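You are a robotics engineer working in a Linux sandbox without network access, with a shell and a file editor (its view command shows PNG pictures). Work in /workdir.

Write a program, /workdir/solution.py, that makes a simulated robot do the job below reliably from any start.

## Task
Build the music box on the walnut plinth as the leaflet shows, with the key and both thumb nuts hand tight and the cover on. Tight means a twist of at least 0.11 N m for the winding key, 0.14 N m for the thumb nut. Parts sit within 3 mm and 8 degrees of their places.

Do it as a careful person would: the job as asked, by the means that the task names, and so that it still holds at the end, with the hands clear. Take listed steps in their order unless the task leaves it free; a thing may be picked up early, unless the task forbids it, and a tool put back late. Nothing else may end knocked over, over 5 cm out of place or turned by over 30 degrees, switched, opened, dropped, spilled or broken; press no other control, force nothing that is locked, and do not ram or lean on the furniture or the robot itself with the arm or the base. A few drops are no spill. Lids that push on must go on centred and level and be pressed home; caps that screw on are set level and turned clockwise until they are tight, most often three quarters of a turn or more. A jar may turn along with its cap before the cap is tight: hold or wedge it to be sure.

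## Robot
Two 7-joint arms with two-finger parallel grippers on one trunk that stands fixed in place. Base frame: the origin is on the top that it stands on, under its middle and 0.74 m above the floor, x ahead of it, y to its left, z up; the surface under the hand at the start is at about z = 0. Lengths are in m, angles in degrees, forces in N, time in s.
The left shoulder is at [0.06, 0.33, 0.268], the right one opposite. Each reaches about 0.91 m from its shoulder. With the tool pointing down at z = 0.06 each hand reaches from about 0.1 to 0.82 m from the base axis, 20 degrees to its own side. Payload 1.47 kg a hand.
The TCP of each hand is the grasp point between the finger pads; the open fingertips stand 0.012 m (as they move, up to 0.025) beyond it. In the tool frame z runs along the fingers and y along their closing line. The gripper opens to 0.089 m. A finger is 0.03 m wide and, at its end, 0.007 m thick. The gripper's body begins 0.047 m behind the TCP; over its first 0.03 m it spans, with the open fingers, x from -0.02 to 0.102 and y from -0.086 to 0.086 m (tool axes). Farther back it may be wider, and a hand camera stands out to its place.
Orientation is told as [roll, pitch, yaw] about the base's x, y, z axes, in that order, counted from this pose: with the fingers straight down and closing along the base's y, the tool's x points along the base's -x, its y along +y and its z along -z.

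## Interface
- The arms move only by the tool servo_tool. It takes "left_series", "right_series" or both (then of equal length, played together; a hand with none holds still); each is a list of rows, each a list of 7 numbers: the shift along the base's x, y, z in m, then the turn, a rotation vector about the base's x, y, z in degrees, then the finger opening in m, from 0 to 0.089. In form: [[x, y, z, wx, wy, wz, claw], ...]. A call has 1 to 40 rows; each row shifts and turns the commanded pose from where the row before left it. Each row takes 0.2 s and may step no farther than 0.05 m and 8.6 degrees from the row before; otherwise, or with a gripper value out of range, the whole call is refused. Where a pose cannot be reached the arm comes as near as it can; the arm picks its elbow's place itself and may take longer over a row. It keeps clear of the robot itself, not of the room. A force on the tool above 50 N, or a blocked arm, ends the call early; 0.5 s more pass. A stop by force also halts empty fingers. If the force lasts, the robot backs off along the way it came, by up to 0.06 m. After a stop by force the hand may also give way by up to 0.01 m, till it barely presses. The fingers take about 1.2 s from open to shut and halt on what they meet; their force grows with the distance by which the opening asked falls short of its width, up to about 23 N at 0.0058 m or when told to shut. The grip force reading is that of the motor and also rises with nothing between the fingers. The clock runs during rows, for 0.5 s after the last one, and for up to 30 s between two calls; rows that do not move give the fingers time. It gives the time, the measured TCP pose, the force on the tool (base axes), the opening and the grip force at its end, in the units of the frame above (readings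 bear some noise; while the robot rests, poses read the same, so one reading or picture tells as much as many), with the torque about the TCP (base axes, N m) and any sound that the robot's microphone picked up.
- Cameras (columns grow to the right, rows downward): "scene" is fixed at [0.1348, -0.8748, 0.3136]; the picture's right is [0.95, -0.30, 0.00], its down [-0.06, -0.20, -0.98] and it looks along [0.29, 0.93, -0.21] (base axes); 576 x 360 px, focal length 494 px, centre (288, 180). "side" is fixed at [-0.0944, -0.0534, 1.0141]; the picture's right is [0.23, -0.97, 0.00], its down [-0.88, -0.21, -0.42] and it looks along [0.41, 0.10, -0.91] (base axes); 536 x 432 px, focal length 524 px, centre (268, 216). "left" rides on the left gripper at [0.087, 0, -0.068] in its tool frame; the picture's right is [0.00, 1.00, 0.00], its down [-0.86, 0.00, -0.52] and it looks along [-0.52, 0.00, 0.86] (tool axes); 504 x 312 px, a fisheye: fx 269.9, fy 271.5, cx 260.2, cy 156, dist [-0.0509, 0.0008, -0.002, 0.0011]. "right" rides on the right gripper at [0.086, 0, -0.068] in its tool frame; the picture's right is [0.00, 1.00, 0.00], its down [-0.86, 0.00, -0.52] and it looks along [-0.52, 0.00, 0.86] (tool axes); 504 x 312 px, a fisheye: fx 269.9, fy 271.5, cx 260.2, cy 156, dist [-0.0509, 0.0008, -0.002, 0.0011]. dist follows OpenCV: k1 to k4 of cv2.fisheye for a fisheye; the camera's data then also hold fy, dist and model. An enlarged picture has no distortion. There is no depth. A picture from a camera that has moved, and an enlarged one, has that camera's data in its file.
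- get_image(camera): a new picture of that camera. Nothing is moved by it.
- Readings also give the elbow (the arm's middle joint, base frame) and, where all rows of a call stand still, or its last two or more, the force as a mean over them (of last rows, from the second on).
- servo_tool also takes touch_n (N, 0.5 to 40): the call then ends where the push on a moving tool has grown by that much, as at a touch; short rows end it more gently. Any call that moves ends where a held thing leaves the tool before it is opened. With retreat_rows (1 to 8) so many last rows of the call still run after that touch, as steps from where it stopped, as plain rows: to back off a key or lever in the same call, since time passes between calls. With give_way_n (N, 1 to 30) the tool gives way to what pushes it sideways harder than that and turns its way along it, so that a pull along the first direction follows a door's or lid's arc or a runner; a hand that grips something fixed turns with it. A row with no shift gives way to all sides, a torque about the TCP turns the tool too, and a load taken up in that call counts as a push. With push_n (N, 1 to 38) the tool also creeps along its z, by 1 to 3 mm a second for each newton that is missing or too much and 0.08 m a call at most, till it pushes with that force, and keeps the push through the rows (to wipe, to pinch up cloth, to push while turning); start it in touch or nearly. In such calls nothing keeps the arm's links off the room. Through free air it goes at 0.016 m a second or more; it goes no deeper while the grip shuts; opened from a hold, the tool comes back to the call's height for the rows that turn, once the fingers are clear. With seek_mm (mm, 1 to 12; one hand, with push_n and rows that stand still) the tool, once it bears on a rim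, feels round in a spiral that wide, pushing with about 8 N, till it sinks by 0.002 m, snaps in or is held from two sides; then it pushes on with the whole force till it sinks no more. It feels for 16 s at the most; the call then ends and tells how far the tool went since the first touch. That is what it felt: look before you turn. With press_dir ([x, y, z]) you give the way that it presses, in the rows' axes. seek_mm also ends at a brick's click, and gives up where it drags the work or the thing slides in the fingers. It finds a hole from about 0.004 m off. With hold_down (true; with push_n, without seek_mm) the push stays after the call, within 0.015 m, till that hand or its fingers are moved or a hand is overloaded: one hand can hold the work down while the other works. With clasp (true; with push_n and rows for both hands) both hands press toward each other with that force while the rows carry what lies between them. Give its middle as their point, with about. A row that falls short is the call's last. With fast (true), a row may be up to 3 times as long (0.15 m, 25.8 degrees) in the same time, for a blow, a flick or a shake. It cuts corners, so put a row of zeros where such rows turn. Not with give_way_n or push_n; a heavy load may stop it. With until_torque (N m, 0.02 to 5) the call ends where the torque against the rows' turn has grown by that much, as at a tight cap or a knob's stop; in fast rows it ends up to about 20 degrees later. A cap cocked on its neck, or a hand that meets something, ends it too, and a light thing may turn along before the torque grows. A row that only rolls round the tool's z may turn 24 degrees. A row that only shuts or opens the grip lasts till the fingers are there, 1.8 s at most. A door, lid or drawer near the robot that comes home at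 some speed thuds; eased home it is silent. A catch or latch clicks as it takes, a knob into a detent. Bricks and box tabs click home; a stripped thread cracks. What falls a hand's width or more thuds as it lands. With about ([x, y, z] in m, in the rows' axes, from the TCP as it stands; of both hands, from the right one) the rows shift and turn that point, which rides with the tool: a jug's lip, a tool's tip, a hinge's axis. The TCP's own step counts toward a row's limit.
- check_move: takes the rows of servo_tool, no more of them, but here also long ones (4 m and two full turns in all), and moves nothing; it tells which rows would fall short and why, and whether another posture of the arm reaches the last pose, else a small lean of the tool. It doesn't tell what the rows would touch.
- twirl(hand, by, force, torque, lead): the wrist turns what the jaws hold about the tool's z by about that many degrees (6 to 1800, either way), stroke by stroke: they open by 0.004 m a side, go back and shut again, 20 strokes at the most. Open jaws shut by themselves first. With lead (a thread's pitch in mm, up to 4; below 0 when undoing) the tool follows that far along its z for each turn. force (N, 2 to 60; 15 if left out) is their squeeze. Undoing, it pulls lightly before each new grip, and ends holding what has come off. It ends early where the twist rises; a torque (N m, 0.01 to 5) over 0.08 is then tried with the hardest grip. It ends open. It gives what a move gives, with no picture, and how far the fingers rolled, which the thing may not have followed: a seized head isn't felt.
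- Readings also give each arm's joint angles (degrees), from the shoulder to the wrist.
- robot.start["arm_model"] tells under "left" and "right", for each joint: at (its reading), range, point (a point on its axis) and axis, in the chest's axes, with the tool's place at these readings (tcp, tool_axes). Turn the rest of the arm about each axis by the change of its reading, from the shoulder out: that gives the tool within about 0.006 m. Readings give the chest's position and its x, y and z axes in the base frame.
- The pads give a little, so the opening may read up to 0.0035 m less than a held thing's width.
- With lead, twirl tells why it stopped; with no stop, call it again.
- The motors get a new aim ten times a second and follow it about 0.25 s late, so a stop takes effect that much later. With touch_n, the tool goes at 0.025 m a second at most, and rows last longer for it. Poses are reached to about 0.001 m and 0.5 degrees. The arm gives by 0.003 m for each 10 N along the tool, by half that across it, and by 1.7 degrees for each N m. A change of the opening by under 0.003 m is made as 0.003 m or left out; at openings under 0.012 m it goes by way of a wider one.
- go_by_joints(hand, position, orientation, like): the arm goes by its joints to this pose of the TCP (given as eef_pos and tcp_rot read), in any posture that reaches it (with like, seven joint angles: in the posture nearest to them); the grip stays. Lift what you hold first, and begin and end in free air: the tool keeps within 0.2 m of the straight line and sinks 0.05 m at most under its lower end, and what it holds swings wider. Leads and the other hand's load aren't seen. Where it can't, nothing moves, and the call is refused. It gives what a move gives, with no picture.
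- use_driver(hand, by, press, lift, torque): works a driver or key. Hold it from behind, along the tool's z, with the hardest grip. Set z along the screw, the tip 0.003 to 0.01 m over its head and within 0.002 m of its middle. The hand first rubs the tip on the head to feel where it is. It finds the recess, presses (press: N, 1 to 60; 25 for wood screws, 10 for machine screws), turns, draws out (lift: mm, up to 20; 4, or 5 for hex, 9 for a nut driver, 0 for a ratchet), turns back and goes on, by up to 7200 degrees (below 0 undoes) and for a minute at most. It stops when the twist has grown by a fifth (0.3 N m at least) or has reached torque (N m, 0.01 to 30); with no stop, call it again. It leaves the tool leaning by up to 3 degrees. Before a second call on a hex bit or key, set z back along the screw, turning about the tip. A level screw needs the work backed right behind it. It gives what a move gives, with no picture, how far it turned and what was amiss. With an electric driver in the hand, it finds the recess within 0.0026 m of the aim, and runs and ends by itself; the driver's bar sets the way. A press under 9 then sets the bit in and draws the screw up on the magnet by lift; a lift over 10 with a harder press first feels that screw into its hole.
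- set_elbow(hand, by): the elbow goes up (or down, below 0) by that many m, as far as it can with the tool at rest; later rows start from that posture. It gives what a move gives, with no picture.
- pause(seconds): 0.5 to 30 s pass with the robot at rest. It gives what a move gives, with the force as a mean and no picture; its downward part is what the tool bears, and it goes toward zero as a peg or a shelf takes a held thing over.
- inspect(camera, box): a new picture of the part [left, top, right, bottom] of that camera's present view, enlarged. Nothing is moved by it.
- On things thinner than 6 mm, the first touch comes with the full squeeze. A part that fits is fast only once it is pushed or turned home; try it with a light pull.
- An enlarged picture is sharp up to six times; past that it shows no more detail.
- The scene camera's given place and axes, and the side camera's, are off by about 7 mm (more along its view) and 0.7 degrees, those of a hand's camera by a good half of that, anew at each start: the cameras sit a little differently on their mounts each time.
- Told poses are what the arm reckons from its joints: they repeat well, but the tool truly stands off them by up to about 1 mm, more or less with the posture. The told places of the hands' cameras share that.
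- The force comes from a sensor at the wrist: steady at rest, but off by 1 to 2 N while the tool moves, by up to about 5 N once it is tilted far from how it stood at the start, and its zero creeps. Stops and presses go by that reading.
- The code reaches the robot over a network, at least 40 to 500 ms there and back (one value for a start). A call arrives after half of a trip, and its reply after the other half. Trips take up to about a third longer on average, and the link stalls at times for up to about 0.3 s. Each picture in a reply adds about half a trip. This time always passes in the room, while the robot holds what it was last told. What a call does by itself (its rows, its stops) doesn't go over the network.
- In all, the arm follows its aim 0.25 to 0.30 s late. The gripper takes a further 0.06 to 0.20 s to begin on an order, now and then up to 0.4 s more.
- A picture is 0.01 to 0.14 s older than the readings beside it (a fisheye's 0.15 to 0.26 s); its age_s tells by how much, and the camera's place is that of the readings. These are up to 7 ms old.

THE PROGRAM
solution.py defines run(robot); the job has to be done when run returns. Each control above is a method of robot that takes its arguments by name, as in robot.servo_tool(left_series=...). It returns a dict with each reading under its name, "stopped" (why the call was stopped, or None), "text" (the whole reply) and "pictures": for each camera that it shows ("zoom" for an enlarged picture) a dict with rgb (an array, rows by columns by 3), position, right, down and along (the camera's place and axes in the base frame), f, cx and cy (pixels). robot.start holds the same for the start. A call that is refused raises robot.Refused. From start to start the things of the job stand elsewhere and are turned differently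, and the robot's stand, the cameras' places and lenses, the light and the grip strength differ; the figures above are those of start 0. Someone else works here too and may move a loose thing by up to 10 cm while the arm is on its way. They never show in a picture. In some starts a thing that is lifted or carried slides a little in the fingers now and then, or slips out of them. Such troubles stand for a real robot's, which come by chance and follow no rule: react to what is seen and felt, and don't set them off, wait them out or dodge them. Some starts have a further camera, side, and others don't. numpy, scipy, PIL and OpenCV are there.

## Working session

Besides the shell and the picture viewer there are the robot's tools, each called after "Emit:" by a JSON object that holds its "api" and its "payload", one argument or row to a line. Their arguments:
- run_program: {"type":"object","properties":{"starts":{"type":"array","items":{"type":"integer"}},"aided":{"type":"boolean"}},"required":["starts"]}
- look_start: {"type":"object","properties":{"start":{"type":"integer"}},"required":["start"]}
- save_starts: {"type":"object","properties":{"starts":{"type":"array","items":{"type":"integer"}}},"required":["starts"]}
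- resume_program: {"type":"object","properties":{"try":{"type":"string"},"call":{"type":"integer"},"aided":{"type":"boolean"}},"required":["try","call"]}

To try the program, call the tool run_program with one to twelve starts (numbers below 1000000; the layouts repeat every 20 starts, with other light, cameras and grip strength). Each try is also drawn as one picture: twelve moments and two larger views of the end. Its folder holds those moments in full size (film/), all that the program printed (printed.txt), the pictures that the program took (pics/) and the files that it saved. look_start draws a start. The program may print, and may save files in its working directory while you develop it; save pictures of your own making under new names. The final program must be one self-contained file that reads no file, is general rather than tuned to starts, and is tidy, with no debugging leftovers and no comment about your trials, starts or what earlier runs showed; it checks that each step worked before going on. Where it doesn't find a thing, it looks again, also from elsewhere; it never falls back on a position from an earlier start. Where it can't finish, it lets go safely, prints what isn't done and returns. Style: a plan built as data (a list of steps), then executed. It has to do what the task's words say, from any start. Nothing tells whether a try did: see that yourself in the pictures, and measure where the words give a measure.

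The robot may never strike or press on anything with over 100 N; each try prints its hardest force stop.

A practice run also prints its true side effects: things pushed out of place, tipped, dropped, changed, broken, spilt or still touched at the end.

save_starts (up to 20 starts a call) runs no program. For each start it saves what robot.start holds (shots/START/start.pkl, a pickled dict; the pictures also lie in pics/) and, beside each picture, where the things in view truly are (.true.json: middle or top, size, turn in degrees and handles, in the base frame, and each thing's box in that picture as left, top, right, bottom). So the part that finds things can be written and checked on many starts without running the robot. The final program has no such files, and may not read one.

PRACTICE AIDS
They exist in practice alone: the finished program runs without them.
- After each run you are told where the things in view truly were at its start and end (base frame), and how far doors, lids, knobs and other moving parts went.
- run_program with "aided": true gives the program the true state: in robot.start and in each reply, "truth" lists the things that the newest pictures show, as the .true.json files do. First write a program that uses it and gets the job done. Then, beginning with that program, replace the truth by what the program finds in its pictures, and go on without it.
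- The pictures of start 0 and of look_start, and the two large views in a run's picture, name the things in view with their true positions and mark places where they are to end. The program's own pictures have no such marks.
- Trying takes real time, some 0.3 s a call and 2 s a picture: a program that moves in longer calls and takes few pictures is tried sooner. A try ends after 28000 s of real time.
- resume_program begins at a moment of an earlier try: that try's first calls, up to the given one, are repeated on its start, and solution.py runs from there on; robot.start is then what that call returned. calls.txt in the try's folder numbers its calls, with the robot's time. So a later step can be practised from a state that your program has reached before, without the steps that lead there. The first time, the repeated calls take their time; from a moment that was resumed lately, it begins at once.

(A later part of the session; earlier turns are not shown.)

```bash
cd /workdir; cat src/h_look.py src/i_grasp.py
```

```text
# ---------------------------------------------------------------------------
# Looking at things
# ---------------------------------------------------------------------------

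SURE, FAIR, FAINT = 0.4, 0.3, 0.18

# The points that the table is surveyed round: first its far side, where the tall leaflet stands, from high up.
FAR_SIDE = ((0.55, 0.12), (0.55, -0.12))
NEAR_SIDE = ((0.4, -0.13), (0.41, -0.38), (0.2, -0.38), (0.16, -0.13), (0.16, 0.13), (0.19, 0.33), (0.4, 0.33), (0.4, 0.1))


def cheapest(options, extra_cost, count=1, slack=0.0):
    """The best few of (cost, option), once a dear extra cost is added; it is only worked out where it can matter."""
    best = []
    for cost, option in sorted(options, key=lambda o: o[0]):
        if len(best) == count and cost + slack >= best[-1][0]:
            break
        cost += extra_cost(option)
        if cost < np.inf:
            best = sorted(best + [(cost, option)], key=lambda o: o[0])[:count]
    return best


def posture_cost(hand, T):
    Q, costs = hand.postures(T)
    return (costs + np.abs(Q - hand.joints).max(1) / 200).min() if len(Q) else np.inf


def by_nearness(bench, point):
    """The hands, the one that is handier for a point first."""
    return sorted(bench.hands, key=lambda hand: np.linalg.norm(hand.chain.shoulder - point) + 0.15 * hand.parked)


def view_by(hand, point, radius, distance, leans, earlier):
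    """Takes the hand's camera to a place unlike the earlier views' and looks at what lies round a point."""
    bench, options = hand.bench, []
    for yaw, lean in itertools.product(range(0, 360, 30), leans):
        T = turn(Z * yaw) @ turn(Y * lean) @ DOWN
        camera = T @ hand.camera
        back = -camera[:3, 2]
        T = shift(point + distance * back - camera[:3, 3]) @ T
        T = shift(back * (hand.raised(T, OVERHEAD + MM) - T)[2, 3] / back[2]) @ T
        alike = sum(max(0, 120 - np.linalg.norm(turn_between(camera, view.camera))) for view in earlier)
        sight = point + np.linspace(0.03, 0.15, 13)[:, None] * back
        hidden = any(shape.hull.distance(apply(inverse(P), sight)).min() < 0 for shape, P in bench.standing()
                     if np.linalg.norm(apply(P, shape.middle) - point) > 0.01)
        options.append((alike / 20 + 3 * hidden + (lean != leans[0]) + bench.random.random(), T))
    for _, T in cheapest(options, lambda T: posture_cost(hand, T), 4, 0.5):
        try:
            hand.travel(T)
        except NoWay:
            continue
        hand.open_to(WIDE_OPEN)
        return hand.look(point, radius)
    raise NoWay(f'the {hand.name} camera cannot get a view')


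def views_of(bench, point, radius, distance, leans, count):
    """Views of a point from several sides, taken by a free hand."""
    for hand in by_nearness(bench, point):
        if not hand.held:
            hand.other.park()
            views = []
            try:
                while len(views) < count:
                    views.append(view_by(hand, point, radius, distance, leans, views))
                return views
            except NoWay:
                continue
    raise NoWay('neither camera can get a view')


def overlook(bench, point, distance=0.36, count=1):
    return views_of(bench, np.array([*point[:2], 0]), 0.56 * distance, distance, (30, 20, 10, 0), count)


def calibrate(hand):
    """Finds how the camera truly sits on the hand from where it sees the open fingers."""
    hand.open_to(WIDE_OPEN)
    view = hand.look(hand.pose[:3, 3], 0.08)
    view.blockers = []
    seen = fit(OPEN_FINGERS, hand.pose, [view], (10, 7, 5, 3, 2, 1, 0.7, 0.5), stiffness(6, 1))
    if edge_score(OPEN_FINGERS, seen, [view]) < SURE:
        return False
    hand.camera = inverse(seen) @ view.camera
    return True


def is_doubtful(bench, thing, views):
    """Whether the views should show a thing at its place and do not."""
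    kind, others = bench.looks(thing)
    return in_sight(kind.shape, thing.pose, views, others) > 0.5 and refined(kind, [thing.pose], views, others)[0][0] < FAIR


def take_stock(bench, views, names=KINDS):
    """Searches the views for the things whose places are unknown or doubtful."""
    chart, held = Chart(views), [hand.held for hand in bench.hands]
    things = [t for t in map(bench.things.get, names) if t not in held and (t is bench.plinth or not t.mounted)]
    sought = [(t, t.known) for t in things if not t.known or is_doubtful(bench, t, views)]
    for thing, _ in sought:
        bench.forget(thing)
    for thing, was_known in sought:
        kind, others = bench.looks(thing)
        options = [(max(FAINT, refined(kind, [thing.pose], views, others)[0][0] + 0.08), thing.pose)] if was_known else [(FAINT, None)]
        for _, T in refined(kind, chart.guesses(kind, 8), views, others)[:3]:
            score, T = turned_right(kind, T, views, others)
            middle = apply(T, thing.shape.middle)
            if not was_known or np.linalg.norm(middle - thing.middle) < 0.16:
                options.append((score * 0.6 ** sum(np.linalg.norm(middle - miss) < 0.012 for miss in thing.misses), T))
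        T = max(options, key=lambda option: option[0])[1]
        if T is not None:
            bench.place(thing, T)


def survey(bench):
    """Looks over the whole table."""
    views = []
    for spots, distance, names in ((FAR_SIDE, 0.5, ['leaflet']), (NEAR_SIDE, 0.36, KINDS)):
        for spot in spots:
            with contextlib.suppress(NoWay):
                views += overlook(bench, spot + bench.random.uniform(-0.015, 0.015, 2), distance)
        take_stock(bench, views, names)


def look_round(bench, thing):
    """Looks over the place where a thing was last, and its neighbours."""
    take_stock(bench, overlook(bench, thing.middle, count=2))


def study(bench, thing):
    """Measures a thing's pose from close by; tells whether it is there."""
    kind, others = bench.looks(thing)
    radius = thing.shape.radius + 0.02
    views = views_of(bench, thing.middle, radius, 0.16 + 0.7 * radius, (0, 20, -15), 2)
    T = refined(kind, [thing.pose] + Chart(views).guesses(kind, 3), views, others)[0][1]
    score, T = turned_right(kind, T, views, others)
    if score < FAIR:
        thing.misses.append(thing.middle)
        return False
    bench.place(thing, T)
    return True


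def locate(bench, thing):
    """Measures a thing's pose, searching ever more widely if it is not where it was."""
    lead = bench.plinth if thing.mounted else thing
    for searches in range(5):
        if thing.known and study(bench, thing):
            return
        bench.forget(lead)
        if searches < 2:
            look_round(bench, lead)
        elif searches < 4:
            survey(bench)
    raise Trouble(f'the {thing.name} is not found')


def track(hand, thing, radius, prior):
    """Corrects a thing's pose from one more view; tells whether it is there."""
    view = hand.look(thing.middle, radius)
    others = hand.bench.standing(thing) + ([(hand.held.shape, hand.pose @ hand.hold)] if hand.held else [])
    T = fit(thing.shape, thing.pose, [view], (3, 2, 1, 0.7), prior, others)
    if edge_score(thing.shape, T, [view], others) < SURE:
        return False
    hand.bench.place(thing, T)
    return True


def look_at_load(hand):
    """Measures how the held thing sits in the fingers, where it may have slid or swung."""
    shape, tool = hand.held.shape, hand.pose
    view = hand.look(apply(tool @ hand.hold, shape.middle), shape.radius + 0.01)
    prior, pads = stiffness((1, 0.15, 1.5), (0.5, 4, 0.5), tool[:3, :3]), Z * (fingertip(hand.width / MM) - 5) * MM
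    options = []
    for slide, swing in itertools.product((0, 3, 6), (0, 5, -5, 12, -12)):
        T = fit(shape, tool @ shift(Z * slide * MM) @ turn(Y * swing, pads) @ hand.hold, [view], (3, 2, 1, 0.7), prior)
        options.append((edge_score(shape, T, [view]) - 0.03 * bool(slide or swing), T))
    score, T = max(options, key=lambda option: option[0])
    if score < FAIR:
        raise Trouble(f'the {hand.held.name} is not seen in the fingers')
    hand.hold = inverse(tool) @ T


# ---------------------------------------------------------------------------
# Choosing grasps
# ---------------------------------------------------------------------------

@dataclass
class Grasp:
    """The tool's pose in a part's frame, how wide the fingers are shut on it and open round it (m), and the pads' pose."""
    tool: np.ndarray
    width: float
    opening: float
    pads: np.ndarray

    def turned(self, twin):
        return Grasp(twin @ self.tool, self.width, self.opening, twin @ self.pads)

    def squeezed(self, hold):
        """A part's pose in the tool once the pads have squared and centred it."""
        pads = hold @ self.pads
        return shift(Y * -pads[1, 3]) @ align(pads[:3, 1], Y, pads[:3, 3]) @ hold


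@functools.lru_cache(None)
def clears_itself(kind, width, tool):
    return gap(gripper_shape(round(width) + 2), np.reshape(tool, (4, 4)), kind.shape, np.eye(4), 2 * MM) > 0.3 * MM


def grasps(kind, poses, straight=False):
    """(cost, grasp) that come from above at each of the poses and keep the fingertips off what the part rests on."""
    grips, leans, asides = (kind.grips[:1], (0,), (0,)) if straight else (kind.grips, np.arange(-180, 180, 7.5), (0, 4, -4, 8, -8, 11, -11))
    ups = np.array([T[2, :3] for T in poses])
    for grip, flip, lean in itertools.product(grips, (1, -1), leans):
        across, at = flip * np.array(grip.across, float), np.multiply(grip.at, MM)
        along = np.sin(np.radians(lean)) * np.cross(across, -Z) - np.cos(np.radians(lean)) * Z
        tilts = np.degrees(np.arccos(np.clip(-ups @ along, -1, 1)))
        if tilts.max() > 48 or np.abs(ups @ across).max() > 0.45:
            continue
        axes = np.column_stack([np.cross(across, along), across, along])
        for aside in asides:
            corners = np.array([(s * 14.5 - aside, t * grip.width / 2, 0) for s in (1, -1) for t in (1, -1)]) * MM @ axes.T + at
            heights = (corners @ ups.T).min(0) - (kind.shape.corners @ ups.T).min(0)
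            depth = min(grip.depth * MM, ((heights - 0.7 * MM) / (-ups @ along)).min())
            if depth >= 1.5 * MM:
                tool = pose(axes, at) @ shift((-aside * MM, 0, depth - fingertip(grip.width) * MM))
                askew = abs((lean + 45) % 90 - 45)
                cost = tilts.sum() / 30 + askew / 20 + (tilts.max() / 30) ** 2 + abs(aside) / 4 + 3 * (1 - depth / (grip.depth * MM))
                yield cost, Grasp(tool, grip.width * MM, (grip.width + 10) * MM, pose(axes, at))


def gripper_cost(hand, thing, at, grasp):
    """The cost of the gripper's coming down on a part at a pose, and of its closing there, among the other things."""
    if not hand.held and not clears_itself(thing.kind, grasp.width / MM, tuple(grasp.tool.round(4).flat)):
        return np.inf
    T, others = at @ grasp.tool, hand.bench.standing(thing)
    stages = [(grasp.width, 0.001)] + [(grasp.opening, rise) for rise in (0.001, 0.012, 0.025, 0.045, 0.07)]
    room = 0.003
    for opening, rise in stages:
        shape, P = gripper_shape(round(opening / MM)), shift(Z * rise) @ T
        if apply(P, shape.corners)[:, 2].min() < -2 * MM:
            return np.inf
        for other, Q in others:
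            room = gap(shape, P, other, Q, room)
            if room < -0.5 * MM:
                return np.inf
    costs = hand.postures(T, alone=True)[1]
    return costs[0] + 0.5 * (3 - room / MM) if len(costs) else np.inf


@dataclass
class Hold:
    """A hand with its grasp on a part at a pose."""
    hand: Hand
    grasp: Grasp
    at: np.ndarray

    @property
    def tool(self):
        return self.at @ self.grasp.tool


def best_hold(hand, thing, grasp, poses):
    """The cost and the hold at the best of these poses."""
    tilts = [angle((at @ grasp.tool)[:3, 2], -Z) for at in poses]
    options = [((tilt - min(tilts)) / 10, at) for tilt, at in zip(tilts, poses) if tilt < 60]
    for cost, at in cheapest(options, lambda at: gripper_cost(hand, thing, at, grasp), slack=0.5):
        return cost, Hold(hand, grasp, at)
    return np.inf, None


def plan_carry(hand, thing, goals):
    """The cost and the holds at both ends of the best way to carry a part to one of its goals in one hand."""
    placings = {}

    def placing(grasp):
        key = grasp.tool.round(5).tobytes()
        if key not in placings:
            placings[key] = best_hold(hand, thing, grasp, goals)
        return placings[key]

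    def cost_of(hold):
        cost = gripper_cost(hand, thing, hold.at, hold.grasp)
        return cost if cost == np.inf else cost + placing(hold.grasp)[0]

    options = [(cost, Hold(hand, grasp, start)) for start in present_poses(thing)
               for cost, grasp in grasps(thing.kind, (start, goals[0]))]
    for cost, hold in cheapest(options, cost_of, slack=0.5):
        return cost, [hold, placing(hold.grasp)[1]]
    return np.inf, None


def meeting_cost(shape, giver, taker, camera):
    """The cost of two grasps on one part at once, and of what the giver hides from the taker's camera."""
    if angle(giver.tool[:3, 2], taker.tool[:3, 2]) < 70:
        return np.inf
    room = min(gap(gripper_shape(round(a / MM)), giver.tool, gripper_shape(round(b / MM)), taker.tool @ shift(Z * -back), 4 * MM)
               for a, b, back in ((giver.width, taker.opening, 0), (giver.width, taker.opening, 0.02), (giver.opening, taker.width, 0)))
    eye, back = (taker.tool @ shift(Z * -0.015) @ camera)[:3, 3], inverse(giver.tool)
    hidden = gripper_shape(round(giver.width / MM)).opaque.hides(apply(back, shape.points[shape.visible(eye)]), apply(back, eye))
    return 4 - room / MM + 10 * hidden.mean() ** 2 if room > MM else np.inf


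def meeting_place(hand, thing, giver, taker):
    """The cost and the part's pose where it is best handed over, each hand coming from its own side."""
    a, b = giver.tool[:3, 2], taker.tool[:3, 2]
    between = unit(a - b)
    down = unit(a + b + 0.01 * giver.tool[:3, 0])
    axes = pose(np.column_stack([np.cross(between, down) * hand.side, -between * hand.side, -down]))
    options = [(height * 10 + abs(yaw) / 40, shift((x, 0, height)) @ turn(Z * yaw) @ inverse(axes))
               for x in (0.3, 0.38) for height in (0.12, 0.16, 0.22) for yaw in (0, 25, -25)]
    best = cheapest(options, lambda T: gripper_cost(hand, thing, T, giver) + gripper_cost(hand.other, thing, T, taker), slack=0.5)
    return best[0] if best else (np.inf, None)


def plan_handover(hand, thing, goals):
    """The cost and the holds of the best way to take a part in one hand and mount it with the other."""
    firsts = [(cost, Hold(hand, grasp, start)) for start in present_poses(thing) for cost, grasp in grasps(thing.kind, [start])]
    firsts = cheapest(firsts, lambda hold: gripper_cost(hand, thing, hold.at, hold.grasp), 24)
    lasts = cheapest(list(grasps(thing.kind, goals[:1])), lambda grasp: best_hold(hand.other, thing, grasp, goals)[0], 6)
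    options = [(a + b, (first, last.turned(twin), twin))
               for a, first in firsts for b, last in lasts for twin in thing.kind.twins[::max(1, thing.kind.folds // 8)]]
    plans = [(np.inf, None)]
    for cost, (first, last, twin) in cheapest(options, lambda o: meeting_cost(thing.shape, o[0].grasp, o[1], hand.other.camera), 4, 1):
        more, place = meeting_place(hand, thing, first.grasp, last)
        final = best_hold(hand.other, thing, last, [goal @ inverse(twin) for goal in goals])[1]
        plans.append((cost + more, [first, Hold(hand, first.grasp, place), Hold(hand.other, last, place), final]))
    return min(plans, key=lambda plan: plan[0])


def present_poses(thing):
    """The poses that a thing may be said to have; one of a round thing's has its y axis level."""
    kind, up = thing.kind, thing.pose[2, :3]
    if kind.folds != ROUND:
        return [thing.pose]
    spin = np.degrees(np.arctan2(-up[1], up @ np.cross(kind.axis, Y)))
    return [thing.pose @ turn(kind.axis * spin) @ twin for twin in kind.twins]


def spare_poses(hand, thing, rests):
    """Poses in which a thing rests on a bare stretch of the table."""
    spots = np.array([(x, y * hand.side, 0) for x in np.arange(0.18, 0.44, 0.01) for y in np.arange(-0.1, 0.36, 0.01)])
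    clear = [shape.hull.distance(apply(inverse(T), spots + 0.005 * Z)) for shape, T in hand.bench.standing(thing)]
    clear.append(np.linalg.norm((spots - hand.chain.shoulder)[:, :2], axis=1) - 0.16)
    room = np.minimum(np.min(clear, 0), thing.shape.radius + 0.04)
    spot = spots[np.argmax(room - 0.05 * np.linalg.norm(spots - thing.middle, axis=1))]
    twins = thing.kind.twins[::max(1, thing.kind.folds // 12)]
    poses = [rest @ twin for rest in rests for twin in (twins[:1] if rest is UPRIGHT else twins)]
    return [shift(spot) @ T @ shift(apply(P, thing.shape.middle) * (-1, -1, 0)) @ P for P in poses for T in turns(Z, 12)]


def plan_fetch(bench, thing, goals):
    """The holds of the best way to bring a part to a goal: in one hand, else from hand to hand."""
    plans = [(np.inf, None)]
    for (planner, extra), hand in itertools.product(((plan_carry, 0), (plan_handover, 3)), by_nearness(bench, thing.middle)):
        cost, holds = planner(hand, thing, goals)
        plans.append((cost + extra + bench.random.random(), holds))
        if min(cost for cost, _ in plans) < 7 + extra:
            break
    return min(plans, key=lambda plan: plan[0])[1]


def plan_shift(bench, thing):
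    """The holds of a way to move a part to a bare place, from where it is easier to take."""
    for rest, hand in itertools.product(thing.kind.rests, by_nearness(bench, thing.middle)):
        holds = plan_carry(hand, thing, spare_poses(hand, thing, [rest])[:12])[1]
        if holds:
            return holds
    raise Trouble(f'neither hand can take the {thing.name}')


def plan_upright(bench, thing):
    """The best hold on a mounted part along its axis."""
    options = [(cost + 2 * rank, Hold(hand, grasp, at)) for rank, hand in enumerate(by_nearness(bench, thing.middle))
               for at in present_poses(thing) for cost, grasp in grasps(thing.kind, [at], straight=True)]
    for _, hold in cheapest(options, lambda hold: gripper_cost(hold.hand, thing, hold.at, hold.grasp), slack=0.5):
        return hold
    raise Trouble(f'neither hand can get at the {thing.name}')
```

```bash
cd /workdir; cat src/j_moves.py src/k_plan.py; cat dev/dbg.py
```

```text
# ---------------------------------------------------------------------------
# Picking, placing and turning
# ---------------------------------------------------------------------------

class Moved(Trouble):
    """The work is not where it was."""


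def lower(hand, target, touch=4.0, pace=1.0 * MM):
    """Goes slowly to a pose; tells whether it touched something on the way."""
    return bool(hand.glide(target, pace, touch_n=touch))


def back_off(hand, back, distance=0.05):
    hand.glide(shift(back * distance) @ hand.pose, 5 * MM, touch_n=12)


def close_on(hand, thing, grasp, back, prior):
    """Comes up to a part against the direction 'back', correcting by what the camera sees, and shuts the fingers."""
    try:
        for distance in (0.025, 0.004):
            if lower(hand, shift(back * distance) @ thing.pose @ grasp.tool, 6, 5 * MM):
                raise Trouble(f'the fingers met something on the way to the {thing.name}')
            if not track(hand, thing, thing.shape.radius + 0.008, prior):
                raise Trouble(f'the {thing.name} is not where it was')
        target = thing.pose @ grasp.tool
        hand.settle(shift(back * 0.004) @ target)
        if not lower(hand, target):
            hand.settle(target)
        hand.open_to(0)
        if not -4.5 * MM < hand.width - grasp.width < 2.5 * MM:
            raise Trouble(f'the fingers did not close on the {thing.name}')
    except Trouble:
        hand.open_to(grasp.opening)
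        back_off(hand, back)
        raise


def take_hold(hand, thing, grasp):
    hand.held, hand.hold, hand.gripped = thing, grasp.squeezed(inverse(hand.pose) @ thing.pose), hand.width


def grip(hold, thing):
    """Comes down on a standing part and shuts the fingers on it."""
    hand, thing.pose = hold.hand, hold.at
    hand.other.park()
    hand.travel(hold.tool, 0.04)
    hand.open_to(hold.grasp.opening)
    close_on(hand, thing, hold.grasp, Z, stiffness((0.6, 0.6, 0.3), 0.6))


def pick(hold, thing):
    hand = hold.hand
    grip(hold, thing)
    take_hold(hand, thing, hold.grasp)
    if lower(hand, shift(Z * 0.02) @ hand.pose, 12, 4 * MM):
        let_go(hand)
        raise Trouble(f'the {thing.name} is stuck')
    look_at_load(hand)


def hand_over(giver, taker):
    thing = giver.hand.held
    giver.hand.go(giver.at @ inverse(giver.hand.hold))
    look_at_load(giver.hand)
    thing.pose = giver.hand.pose @ giver.hand.hold
    taker.hand.open_to(taker.grasp.opening)
    taker.hand.go(thing.pose @ taker.grasp.tool @ shift(Z * -0.09))
    close_on(taker.hand, thing, taker.grasp, -taker.tool[:3, 2], stiffness(1, 0.6))
    giver.hand.held = None
    take_hold(taker.hand, thing, taker.grasp)
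    giver.hand.open_to(giver.grasp.opening)
    giver.hand.glide(giver.hand.pose @ shift(Z * -0.09), 0.01)
    giver.hand.park()
    look_at_load(taker.hand)


def let_go(hand):
    hand.release()
    hand.open_to(hand.width + 0.011)
    back_off(hand, Z)


def aim(hand, goals):
    """The best of the goals for the load as it now sits in the fingers."""
    grasp = Grasp(inverse(hand.hold), hand.width + MM, hand.width + 0.011, None)
    hold = best_hold(hand, hand.held, grasp, goals)[1]
    if hold is None:
        raise Trouble(f'the {hand.held.name} cannot be put there as it is held')
    return hold.at


def put_aside(hand):
    """Sets the load down on a bare stretch of the table."""
    hand.other.park()
    goal = aim(hand, spare_poses(hand, hand.held, hand.held.kind.rests))
    hand.travel(goal @ inverse(hand.hold), 0.02)
    lower(hand, shift(Z * 0.004) @ goal @ inverse(hand.hold), 4, 4 * MM)
    lower(hand, shift(Z * -0.003) @ goal @ inverse(hand.hold), 2.5, 0.5 * MM)
    let_go(hand)


def height_over(hand, host, seat):
    return (hand.pose @ hand.hold)[2, 3] - (host.pose @ seat)[2, 3]


def line_up(hand, host, seat, rise):
    """Looks at the load and at its host, brings the load straight above its seat and lowers it to that height."""
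    look_at_load(hand)
    if not track(hand, host, 0.09, stiffness((1, 1, 0.2), (0.1, 0.1, 1))):
        raise Moved(f'the {host.name} is not where it was')
    target, middle = host.pose @ seat @ inverse(hand.hold), hand.hold[:3, 3]
    for height in (max(rise, height_over(hand, host, seat)), rise):
        hand.expect_free(hand.glide(shift(Z * height) @ target, 4 * MM, middle, touch_n=6))
    hand.settle(shift(Z * rise) @ target, middle)


def put(hand, host, seat, entry, stop):
    """Lowers the held part from where it first meets the others (entry) to where it stops, both above its seat."""
    line_up(hand, host, seat, entry + 0.005)
    for _ in range(3):
        line_up(hand, host, seat, entry + 0.002)
        for touch in (4, 4, 6, 9):
            touched = lower(hand, shift(Z * (stop - 0.003 - height_over(hand, host, seat))) @ hand.pose, touch, 0.6 * MM)
            if not touched or height_over(hand, host, seat) < stop + 2 * MM:
                return
            force = hand.reading('force') * (1, 1, 0)
            hand.glide(shift(np.round(force / max(1.0, np.abs(force).max())) * MM) @ hand.pose)
        if lower(hand, shift(Z * (entry + 0.005 - height_over(hand, host, seat))) @ hand.pose, 14, 2 * MM):
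            return
    raise Trouble(f'the {hand.held.name} does not go home')


def twirl(hand, twist):
    """Runs a knurled nut down its thread until it resists with this twist (N m)."""
    for _ in range(6):
        stopped = hand.move('twirl', hand=hand.name, by=1440, force=15, torque=twist, lead=1.0)
        if 'rose to the torque' in (stopped or ''):
            return True
    return False


def wind(hand, twist):
    """Turns a winged key clockwise, half a turn at a stroke, until it resists with this twist (N m)."""
    for _ in range(20):
        height, unloaded = hand.pose[2, 3], hand.reading('wrist_torque')[2]
        if hand.roll(np.clip(100 - hand.wound, 30, 190), push_n=3, until_torque=0.12):
            for _ in range(8):
                hand.roll(6)
                hand.pause()
                if abs(hand.reading('wrist_torque')[2] - unloaded) > twist:
                    return True
        again = upright(hand.pose, hand.pose[:3, 3])
        again[2, 3] = height - 0.4 * MM
        hand.open_to(0.045)
        hand.glide(again)
        hand.roll(-180, 20)
        hand.open_to(0)
    return False


# ---------------------------------------------------------------------------
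# The steps. An attempt at one ends with its check, and raises Trouble if that fails.
# ---------------------------------------------------------------------------

@dataclass
class Calibrate:
    hand: int

    def __str__(self):
        return f'calibrating the {("left", "right")[self.hand]} camera'

    def attempt(self, bench):
        hand = bench.hands[self.hand]
        if not calibrate(hand):
            hand.other.park()
            view_by(hand, np.array([bench.random.uniform(0.2, 0.35), 0.15 * hand.side, 0]), 0.2, 0.4, (0, 20), [])
            if not calibrate(hand):
                raise Trouble('the fingers are not seen')


class Survey:
    def __str__(self):
        return 'finding the plinth and the parts'

    def attempt(self, bench):
        survey(bench)
        locate(bench, bench.plinth)


@dataclass
class Mount:
    """Sets a part on its seat on the host. From the seat up (mm): entry is where it first meets
    the others, stop is where it comes to rest if it is not turned. It is pressed home with press (N)."""
    part: str
    host: str
    at: tuple
    entry: float
    stop: float = 0
    press: float = 8

    def __str__(self):
        return f'mounting the {self.part}'

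    def goals(self, bench):
        kind = bench.things[self.part].kind
        seat = bench.things[self.host].pose @ shift(np.multiply(self.at, MM))
        return [seat @ twin for twin in (turns(Z, ROUND) if self.stop else kind.twins)]

    def nearest_goal(self, bench):
        return min(self.goals(bench), key=lambda goal: np.linalg.norm(turn_between(goal, bench.things[self.part].pose)))

    def fits(self, bench, highest):
        """Whether the part was last seen on its seat, at most so many mm above it."""
        thing, goal = bench.things[self.part], self.nearest_goal(bench)
        x, y, z = offset(goal, thing.pose, thing.shape.middle)[:3] / MM
        spins = self.stop or thing.kind.folds == ROUND
        askew = (angle(goal[:3, :3] @ thing.kind.axis, thing.pose[:3, :3] @ thing.kind.axis) if spins
                 else np.linalg.norm(turn_between(goal, thing.pose)))
        return np.hypot(x, y) < 2.6 and -2.5 < z < highest + 1.8 and askew < 6

    def is_seated(self, bench, highest):
        """Looks at the part and, if it only just misses its seat, at the plinth."""
        thing = bench.things[self.part]
        locate(bench, thing)
        if not self.fits(bench, highest) and np.linalg.norm(thing.middle - bench.plinth.middle) < 0.11:
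            locate(bench, bench.plinth)
            locate(bench, thing)
        return self.fits(bench, highest)

    def fetch(self, bench):
        """Takes the part; tells the hand that holds it in the end."""
        thing = bench.things[self.part]
        holds = plan_fetch(bench, thing, self.goals(bench))
        if holds is None:
            pick(plan_shift(bench, thing)[0], thing)
            raise Trouble(f'the {thing.name} has to be taken from another place')
        pick(holds[0], thing)
        if holds[-1].hand is not holds[0].hand:
            hand_over(*holds[1:3])
        return holds[-1].hand

    def deliver(self, hand):
        bench, host = hand.bench, hand.bench.things[self.host]
        for _ in range(3):
            goal = aim(hand, self.goals(bench))
            hand.other.park()
            hand.travel(goal @ inverse(hand.hold), self.entry * MM + 0.02)
            try:
                return put(hand, host, inverse(host.pose) @ goal, self.entry * MM, self.stop * MM)
            except Moved:
                hand.park()
                locate(bench, bench.plinth)
        raise Trouble(f'the {host.name} is not seen past the {self.part}')

    def attempt(self, bench):
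        thing = bench.things[self.part]
        look_round(bench, thing)
        if not self.is_seated(bench, self.stop):
            hand = self.fetch(bench)
            self.deliver(hand)
            if self.press:
                lower(hand, shift(Z * -(2 + 0.5 * self.press) * MM) @ hand.pose, self.press - 4, 0.5 * MM)
            let_go(hand)
            if not self.is_seated(bench, self.stop):
                raise Trouble(f'the {thing.name} does not sit on its seat')
        if not self.stop:
            thing.pose = self.nearest_goal(bench)
        thing.mounted = True


@dataclass
class Tighten:
    """Turns a mounted part down its thread, by the given means, until it resists with a twist (N m)."""
    mount: Mount
    means: callable
    twist: float

    def __str__(self):
        return f'tightening the {self.mount.part}'

    def attempt(self, bench):
        thing = bench.things[self.mount.part]
        if not self.mount.is_seated(bench, self.mount.stop):
            raise Trouble(f'the {thing.name} is not on its thread')
        thing.pose = upright(thing.pose, thing.middle)
        hold = plan_upright(bench, thing)
        grip(hold, thing)
        try:
            tight = self.means(hold.hand, self.twist)
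        finally:
            thing.pose = hold.hand.pose @ inverse(hold.grasp.tool)
            hold.hand.open_to(hold.grasp.opening)
            back_off(hold.hand, Z)
        if not (tight and self.mount.is_seated(bench, 0)):
            raise Trouble(f'the {thing.name} is not tight on its seat')


def make_plan():
    """The leaflet's steps in their order."""
    key = Mount('winding key', 'bedplate', (*ARBOR, 22), entry=8, stop=3, press=0)
    first_nut = Mount('first thumb nut', 'plinth', (*STUDS[0], 44.8), entry=15.2, stop=7, press=0)
    second_nut = Mount('second thumb nut', 'plinth', (*STUDS[1], 44.8), entry=15.2, stop=7, press=0)
    return [
        Calibrate(0),
        Calibrate(1),
        Survey(),
        Mount('bedplate', 'plinth', (0, 0, 24), entry=36),
        Mount('spring barrel', 'bedplate', (*ARBOR, 6), entry=24),
        key,
        Tighten(key, wind, 0.2),
        Mount('cylinder', 'bedplate', (11, 12, 21.5), entry=11.5),
        Mount('governor', 'bedplate', (66, 8, 6), entry=8),
        Mount('comb', 'plinth', (11, -21, 34.8), entry=25.2),
        first_nut,
        Tighten(first_nut, twirl, 0.25),
        second_nut,
        Tighten(second_nut, twirl, 0.25),
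        Mount('cover', 'plinth', (0, 0, 18), entry=6, press=18),
    ]


# ---------------------------------------------------------------------------
# Carrying out the plan
# ---------------------------------------------------------------------------

ATTEMPTS = 7


def empty_hands(bench):
    """Sets down whatever is held: on a bare place or, failing that, on whatever lies below."""
    for hand in bench.hands:
        with contextlib.suppress(Trouble):
            if hand.held:
                put_aside(hand)
        with contextlib.suppress(Trouble):
            if hand.held:
                lower(hand, shift(Z * -hand.pose[2, 3]) @ hand.pose, 4, 3 * MM)
                let_go(hand)


def carry_out(step, bench):
    for _ in range(ATTEMPTS):
        try:
            step.attempt(bench)
            return True
        except Trouble as trouble:
            print(f'While {step}: {trouble}.')
            empty_hands(bench)
    return False


def run(robot):
    bench = Bench(robot)
    undone = list(itertools.dropwhile(lambda step: carry_out(step, bench), make_plan()))
    for hand in bench.hands:
        with contextlib.suppress(Trouble):
            hand.park()
    print('Not done: ' + ', '.join(map(str, undone)) + '.' if undone else 'The music box is built.')


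# ======== development only ========
import time, pickle, os, sys, traceback
from PIL import Image
np.set_printoptions(precision=2,suppress=True,linewidth=200)
def show(T): return f"{np.round(T[:3,3]/MM,1)} {np.round(Rotation.from_matrix(T[:3,:3]).as_euler('xyz',degrees=True),1)}"
TRUE={'plinth':'walnut plinth','cylinder':'pinned cylinder','governor':'fan governor','comb':'steel comb','cover':'clear cover','leaflet':'music box leaflet','first thumb nut':'thumb nut','second thumb nut':'thumb nut'}
class DBG: n=0; t0=time.time(); bench=None; calls=0; truth=[]; score=None; views=[]; last=None; start=None; resume=None; stop=None
def log(*a):
    with open('log.txt','a') as f: print('[%4d %4.0f %4.0f]'%(DBG.calls,DBG.bench.readings['time_s'] if DBG.bench else 0,time.time()-DBG.t0),*a,file=f)
def overlay(v,items):
    im=v.rgb.copy()
    for sh,T in items:
        i=sh.visible(apply(inverse(T),v.eye)); P=apply(T,sh.points[i]); P=P[v.unblocked(P)][::2]; uv=v.project(P)[0]
        for x,y in np.round(uv[v.inside(uv,1)]).astype(int): im[y,x]=(0,255,255); im[y,x+1]=(0,255,255)
    return im
def snap(tag,views,items):
    Image.fromarray(np.hstack([overlay(v,items) for v in views])).save(f'f{DBG.calls:04d}_{tag.replace(" ","_")}.jpg',quality=85)
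def versus(t,T=None):
    T=t.pose if T is None else T
    m=apply(T,t.shape.middle if t.name!='plinth' else [0,0,.03]); c=[x for x in DBG.truth if x['name']==TRUE.get(t.name,t.name)]
    if not c: return ''
    x=min(c,key=lambda x:np.linalg.norm(m-x['centre'])); yaw=np.degrees(np.arctan2(T[1,0],T[0,0]))
    return f"ERR {np.round((m-x['centre'])/MM,1)} yaw {(yaw-x['yaw']+180)%360-180:.0f} tilt {angle(T[:3,2],Z):.0f}/{x['tilt']}"
_call=Bench.call
def call(self,control,**k):
    DBG.bench=self; DBG.calls+=1
    try: r=_call(self,control,**k)
    except NoWay as e: log('!REFUSED',e); raise
    if r.get('truth') and control=='inspect':
        names={x['name'] for x in r['truth']}; DBG.truth=[x for x in DBG.truth if x['name'] not in names]+list(r['truth'])
    if control in('servo_tool','go_by_joints','twirl'):
        h=k.get('hand') or ('left' if 'left_series' in k else 'right'); H=[x for x in self.hands if x.name==h][0]
        extra={a:b for a,b in k.items() if a in('touch_n','push_n','until_torque','seek_mm','by','torque','lead')}
        rows=k.get(h+'_series'); d=np.round(np.sum(rows,0)[:6]*[1e3,1e3,1e3,1,1,1],1) if rows else ''
        log('.',control[:5],h[0],len(rows) if rows else '',d,extra or '','->',np.round(np.array(r[h+'_eef_pos'])*1e3,1),r[h+'_tcp_rot'],'F',r[h+'_force'],'Tz',r[h+'_wrist_torque'][2],'w %.1f'%(r[h+'_grip_width']*1e3),'q',np.round(r[h+'_joint angles']).astype(int),'room %.0f'%(1e3*H.room(H.joints[None],False)[0]),(r['stopped'] or '')[:70],*[l for l in r['text'].split('\n') if not l.startswith(("stopped","left joints","right joints","left_",'right_','chest','time_s','truth'))])
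    elif control=='pause': log('. pause',*[(h.name[0],r[h.name+'_force'],r[h.name+'_wrist_torque'][2]) for h in self.hands if h.opening==0])
    return r
Bench.call=call
_look=Hand.look
def look(self,point,radius):
    v=_look(self,point,radius); v.call=DBG.calls; DBG.last=v
    meta=dict(call=DBG.calls,f=v.f,cx=v.centre[0]+.5,cy=v.centre[1]+.5,camera=v.camera,hands=[(round(h.width/MM),h.pose,h.held and h.held.name,h.hold) for h in self.bench.hands],hand=self.name,truth=DBG.truth,things={n:(t.pose,t.known,t.mounted) for n,t in self.bench.things.items()})
    with open('views.pkl','ab') as f: pickle.dump(meta,f)
    return v
Hand.look=look
_edge_score=edge_score
def edge_score(*a,**k):
    DBG.score=_edge_score(*a,**k); DBG.scored=a; return DBG.score
_turned_right=turned_right
def turned_right(kind,T,views,others):
    r=_turned_right(kind,T,views,others); DBG.tr=(r,kind,views); return r
_study=study
def study(bench,thing):
    before=thing.middle; ok=_study(bench,thing); (s,T),kind,views=DBG.tr
    log('STUDY' if ok else '!STUDY',thing.name,'%.2f'%s,show(T),'moved %.1f'%(np.linalg.norm(apply(T,thing.shape.middle)-before)/MM),versus(thing,T),[v.call for v in views]); snap('study_'+thing.name,views,[(kind.shape,T)]); return ok
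_take_stock=take_stock
def take_stock(bench,views,names=KINDS):
    old={n:(t.pose,t.known) for n,t in bench.things.items()}; _take_stock(bench,views,names); log('STOCK',[v.call for v in views])
    for n in names:
        t=bench.things[n]
        if t.mounted and n!='plinth' or t in [h.held for h in bench.hands]: continue
        if not t.known: log('!  missing',n)
        elif not old[n][1] or np.abs(old[n][0]-t.pose).max()>1e-6:
            kind,others=bench.looks(t); log('   found' if not old[n][1] else '!  moved',n,'%.2f'%merit(kind.shape,t.pose,views,others),show(t.pose),versus(t))
        else:
            e=versus(t)
            if e and np.linalg.norm(eval(','.join(e[e.index('['):e.index(']')+1].replace('[ ','[').split()).replace('[,','[').replace(',]',']')))>8: log('!  stale',n,e)
    for k in range(0,len(views),4): snap(f'stock{k}',views[k:k+4],bench.standing())
_track=track
def track(hand,thing,radius,prior):
    T0=thing.pose; ok=_track(hand,thing,radius,prior); T=DBG.scored[1]; o=offset(T0,T,thing.shape.middle)
    log('track' if ok else '!track',thing.name,'%.2f'%DBG.score,'moved',np.round(o[:3]/MM,1),np.round(np.degrees(o[3:]),1),versus(thing,T)); snap('track_'+thing.name,[DBG.last],[(thing.shape,T)]); return ok
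_look_at_load=look_at_load
def look_at_load(hand):
    h0=hand.hold; t=hand.held
    try: _look_at_load(hand)
    finally:
        if hand.held:
            T=hand.pose@hand.hold; o=offset(h0,hand.hold,t.shape.middle)
            log('load',t.name,'%.2f'%_edge_score(t.shape,T,[DBG.last]),'moved',np.round(o[:3]/MM,1),np.round(np.degrees(o[3:]),1),versus(t,T)); snap('load_'+t.name,[DBG.last],[(t.shape,T)])
_plan_fetch=plan_fetch
def plan_fetch(bench,thing,goals):
    H=_plan_fetch(bench,thing,goals); log('PLAN',thing.name,H and [(h.hand.name[0],round(h.grasp.width/MM),'tilt %.0f'%angle(h.tool[:3,2],-Z)) for h in H]); return H
_calibrate=calibrate
def calibrate(hand):
    c=hand.camera; ok=_calibrate(hand); o=offset(c,hand.camera,np.zeros(3)); log('CAL' if ok else '!CAL',hand.name,'%.2f'%DBG.score,o[:3]/MM,np.degrees(o[3:])); return ok
_fits=Mount.fits
def fits(self,bench,highest):
    r=_fits(self,bench,highest); t=bench.things[self.part]; o=offset(self.nearest_goal(bench),t.pose,t.shape.middle)
    if np.linalg.norm(o[:3])<0.05: log('SEAT' if r else '!SEAT',self.part,np.round(o[:3]/MM,1),np.round(np.degrees(o[3:]),1))
    return r
Mount.fits=fits
def save(bench,index):
    pickle.dump({'step':index,'calls':DBG.calls,'things':{n:(t.pose,t.known,t.mounted,t.misses) for n,t in bench.things.items()},'hands':[(h.camera,h.opening,h.held and h.held.name,h.hold,h.gripped,h.parked) for h in bench.hands],'readings':{k:v for k,v in bench.readings.items() if k!='pictures'}},open(f'state{DBG.calls:04d}.pkl','wb'))
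def restore(bench,path):
    S=pickle.load(open(path,'rb')); DBG.calls=S['calls']
    for n,v in S['things'].items(): t=bench.things[n]; t.pose,t.known,t.mounted,t.misses=v
    for h,(m,o,held,hold,g,p) in zip(bench.hands,S['hands']): h.camera,h.opening,h.held,h.hold,h.gripped,h.parked=m,o,held and bench.things[held],hold,g,p
    return S
_print=print
def print(*a,**k):
    if 'file' in k: return _print(*a,**k)
    log('!!',*a); _print(*a,**k)
def _wrap(cls):
    inner=cls.attempt
    def attempt(self,bench):
        index=[str(s) for s in _make_plan()].index(str(self)); save(bench,index); log('==',self); return inner(self,bench)
    cls.attempt=attempt
for _c in (Calibrate,Survey,Mount,Tighten): _wrap(_c)
_make_plan=make_plan
def make_plan(): return _make_plan()[DBG.first:DBG.stop]
DBG.first=0
_init=Bench.__init__
def init(self,robot):
    if DBG.resume:
        now=robot.start; robot.start=pickle.load(open(os.path.dirname(DBG.resume)+'/start.pkl','rb')); _init(self,robot)
        S=restore(self,DBG.resume); DBG.first=S['step']; self.readings=now if 'left_eef_pos' in now else S['readings']
    else: _init(self,robot)
    pickle.dump(robot.start,open('start.pkl','wb')); DBG.bench=self
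Bench.__init__=init
```

```bash
cd /workdir; cat dev/ds.py dev/s3.py dev/s4.py dev/collect.py dev/see.sh dev/r1.py dev/offline.py; ls runs | tail -30
```

```text
import pickle, sys, json, time, glob, os
for f in sorted(glob.glob('/workdir/src/*.py')): exec(open(f).read())
from PIL import Image
np.set_printoptions(precision=2,suppress=True,linewidth=190)
def show(T): return f"{np.round(T[:3,3]/MM,1)} {np.round(Rotation.from_matrix(T[:3,:3]).as_euler('xyz',degrees=True),1)}"
TRUE={'plinth':'walnut plinth','cylinder':'pinned cylinder','governor':'fan governor','comb':'steel comb','cover':'clear cover','leaflet':'music box leaflet','first thumb nut':'thumb nut','second thumb nut':'thumb nut'}
class FakeRobot:
    class Refused(Exception): pass
    def __init__(s,d): s.start=pickle.load(open(d+'/start.pkl','rb'))
class Run:
    def __init__(s,pat):
        s.dir=d=sorted(glob.glob('/workdir/runs/'+pat))[-1]; s.meta={}; pics=sorted(glob.glob(d+'/pics/*_zoom.png'),key=lambda p:int(os.path.basename(p).split('_')[0]))
        with open(d+'/views.pkl','rb') as f:
            M=[]
            while f.peek(1): M.append(pickle.load(f))
        for m,p in zip(M,pics[len(pics)-len(M):]): m['path']=p; s.meta[m['call']]=m
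        if os.path.exists(d+'/sets.pkl'): s.sets=pickle.load(open(d+'/sets.pkl','rb'))
        s.tune=pickle.load(open(d+'/tune.pkl','rb')) if os.path.exists(d+'/tune.pkl') and os.environ.get('TUNED') else {}
        s.truth=M[-1]['truth']
    def view(s,call):
        m=s.meta[call]; v=View(dict(m,rgb=np.array(Image.open(m['path']).convert('RGB'))),m['camera']@s.tune.get(m['hand'],np.eye(4)),[(gripper_shape(w),T) for w,T,_,_ in m['hands']]); v.call=call; return v
    def views(s,calls): return [s.view(c) for c in calls]
    def bench(s,call=None):
        b=Bench(FakeRobot(s.dir))
        if call:
            for n,v in s.meta[call]['things'].items(): t=b.things[n]; t.pose,t.known,t.mounted=v
        return b
def err(truth,t,T=None):
    T=t.pose if T is None else T
    m=apply(T,t.shape.middle if t.name!='plinth' else [0,0,.03]); c=[x for x in truth if x['name']==TRUE.get(t.name,t.name)]
    if not c: return np.zeros(3),0,0
    x=min(c,key=lambda x:np.linalg.norm(m-x['centre'])); yaw=np.degrees(np.arctan2(T[1,0],T[0,0])); k=t.kind
    per=360/(k.folds if k.axis is Z else 1); dy=0 if per<20 else (yaw-x['yaw']+per/2)%per-per/2
    return (m-x['centre'])/MM,dy,0 if k is CYLINDER else angle(T[:3,2],Z)-x['tilt']
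def overlay(v,items,im=None,col=(0,255,255)):
    im=v.rgb.copy() if im is None else im
    for sh,T in items:
        i=sh.visible(apply(inverse(T),v.eye)); P=apply(T,sh.points[i]); P=P[v.unblocked(P)][::2]; uv=v.project(P)[0]
        for x,y in np.round(uv[v.inside(uv,1)]).astype(int): im[y,x]=col; im[y,x+1]=col
    return im
def sheet(ims,cols,path='/workdir/pics/t.png',scale=1):
    h=max(i.shape[0] for i in ims); w=max(i.shape[1] for i in ims); rows=-(-len(ims)//cols); S=np.zeros((rows*h,cols*w,3),np.uint8)
    for k,i in enumerate(ims): S[k//cols*h:k//cols*h+i.shape[0],k%cols*w:k%cols*w+i.shape[1]]=i if i.ndim==3 else i[...,None]
    Image.fromarray(cv2.resize(S,None,fx=scale,fy=scale,interpolation=cv2.INTER_AREA)).save(path)
DATA=[100,101,102,103,104,105,106,108,111,113,116,119]
exec(open('/workdir/dev/ds.py').read())
def prior_of(kind): return stiffness(5, 8) if kind.grips else stiffness((5, 5, 0.3), (0.02, 0.02, 6))
for s in map(int,sys.argv[1:]):
    r=Run(f'029_start{s}')
    for hi,h in enumerate(('left','right')):
        c0=sorted(r.meta)[hi]; tool=r.meta[c0]['hands'][hi][1]
        mine=[(t,n,c) for t,n,c in r.sets[1:] if r.meta[c[0]]['hand']==h]
        if not mine: continue
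        cal=inverse(r.meta[mine[0][2][0]]['hands'][hi][1])@r.meta[mine[0][2][0]]['camera']
        def fingers():
            v=r.view(c0); v.blockers=[]; v.camera=tool@cal; return (OPEN_FINGERS,tool,stiffness(1e-3,1e-3),[v])
        b=r.bench(mine[-1][2][0]); V=r.views([x for t,n,c in mine if t=='round' for x in c]); res={}
        sights=[fingers()]
        for t in b.things.values():
            oth=b.standing(t)
            if t.name!='leaflet' and in_sight(t.shape,t.pose,V,oth)>1:
                m,T=refined(t.kind,[t.pose],V,oth)[0]; sights.append((t.shape,T,prior_of(t.kind),V))
        res['none']=np.eye(4); res['far']=fit_camera(sights,b.standing())
        sights=[fingers()]
        for t,n,c in mine:
            if t=='study' and n!='cover': W=r.views(c); th=b.things[n]; sights.append((th.shape,refined(th.kind,[th.pose],W,b.standing(th))[0][1],prior_of(th.kind),W))
        res['near']=fit_camera(sights,b.standing()); line=f'{s}{h[0]} '
        for k,M in res.items():
            dz=[];ms=[]
            for t,n,c in mine:
                if t=='study' and n not in('cover','plinth'):
                    W=r.views(c); th=b.things[n]
                    for v in W: v.camera=v.camera@M
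                    m,T=refined(th.kind,[th.pose],W,b.standing(th))[0]; d=err(r.truth,th,T)[0]
                    if np.linalg.norm(d)<5: dz.append(d[2]); ms.append(m)
            line+=f"| {k} {np.round(turn_between(np.eye(4),M),2) if k!='none' else ''} dz {np.mean(dz):.1f} m {np.mean(ms):.2f} "
        print(line,flush=True)
exec(open('/workdir/dev/ds.py').read())
for s in map(int,sys.argv[1:]):
    r=Run(f'029_start{s}'); out={}
    for hi,h in enumerate(('left','right')):
        c0=sorted(r.meta)[hi]; tool=r.meta[c0]['hands'][hi][1]
        mine=[(t,n,c) for t,n,c in r.sets[1:] if r.meta[c[0]]['hand']==h]
        out[h]=np.eye(4)
        if not mine: continue
        cal=inverse(r.meta[mine[0][2][0]]['hands'][hi][1])@r.meta[mine[0][2][0]]['camera']
        v=r.view(c0); v.blockers=[]; v.camera=tool@cal; sights=[(OPEN_FINGERS,tool,stiffness(1e-3,1e-3),[v])]; f0=edge_score(OPEN_FINGERS,tool,[v])
        b=r.bench(mine[-1][2][0]); V=r.views([x for t,n,c in mine if n in('bedplate','spring barrel','comb','first thumb nut') for x in c])
        for t in b.things.values():
            oth=b.standing(t)
            if t.name not in('leaflet','cover') and in_sight(t.shape,t.pose,V,oth)>1:
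                m,T=refined(t.kind,[t.pose],V,oth)[0]; sights.append((t.shape,T,leeway(t.kind),V))
        t0=time.time(); out[h]=M=fit_camera(sights,b.standing()); print(s,h[0],np.round(M[:3,3]/MM,1),np.round(turn_between(np.eye(4),M),2),'fingers %.2f->%.2f'%(f0,edge_score(OPEN_FINGERS,tool,[v])),'%.0fs'%(time.time()-t0),end=' | ')
    print(); pickle.dump(out,open(r.dir+'/tune.pkl','wb'))
def from_truth(bench):
    truth=list(DBG.truth)
    for n,t in bench.things.items():
        m=[x for x in truth if x['name']==TRUE.get(n,n)]
        if not m: continue
        x=m[0]; truth.remove(x); mid=t.shape.middle*(1,1,1)
        if n=='plinth': mid=np.array([0,0,.03])
        t.pose=shift(np.array(x['centre']))@turn(Z*x['yaw'])@turn(X*(x['tilt'] if n=='winding key' else 0))@shift(-mid); t.known=True
def run(robot):
    bench=Bench(robot); DBG.truth=list(robot.start['truth']); from_truth(bench); sets=[]
    Calibrate(0).attempt(bench); Calibrate(1).attempt(bench); views=[]
    for spots,distance in ((FAR_SIDE,0.5),(NEAR_SIDE,0.36)):
        for spot in spots:
            try: views+=overlook(bench,spot+bench.random.uniform(-0.015,0.015,2),distance)
            except NoWay as e: log('!noway',spot,e)
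    sets.append(('survey',None,[v.call for v in views])); from_truth(bench)
    for n in ('plinth','bedplate','spring barrel','winding key','governor','cylinder','comb','first thumb nut','second thumb nut','cover'):
        try:
            t=bench.things[n]
            if n in('spring barrel','bedplate','first thumb nut','comb'): sets.append(('round',n,[v.call for v in overlook(bench,t.middle,count=2)]))
            from_truth(bench); r=t.shape.radius+0.02
            sets.append(('study',n,[v.call for v in views_of(bench,t.middle,r,0.16+0.7*r,(0,20,-15),2)]))
        except Trouble as e: log('!trouble',n,e)
    pickle.dump(sets,open('sets.pkl','wb'))
#!/bin/sh
# see.sh RUN [pattern] : condensed log
cd /workdir; d=$(ls -d runs/${1:-}* | tail -1); echo $d; grep -E "${2:-^\[[^]]*\] [^.]}" $d/log.txt | sed -E 's/ q \[[^]]*\]//; s/ +/ /g; s/\[ /[/g; s/ \]/]/g; s/-?0\.([] ])/0\1/g; s/thumb nut/nut/' | cut -c1-${3:-200}
DBG.stop=4
import pickle,sys,json,glob
exec(open('/workdir/solution.py').read())
class FakeRobot:
    class Refused(Exception): pass
    def __init__(s,n): s.start=pickle.load(open(f'/workdir/shots/{n}/start.pkl','rb'))
def truth(s):
    out={}
    for f in glob.glob(f'/workdir/shots/{s}/pics/*.true.json'):
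        for t in json.load(open(f))['things']: out[t['name'],tuple(t['centre'])]=t
    return list(out.values())
015_start26
015_start27
015_start28
015_start29
016_start15
017_start15
018_start15
019_start15
020_start15
021_start15
022_start15
023_start15
024_start15
025_start15
026_start15
027_start15
028_start100
028_start101
029_start100
029_start101
029_start102
029_start103
029_start104
029_start105
029_start106
029_start108
029_start111
029_start113
029_start116
029_start119
```

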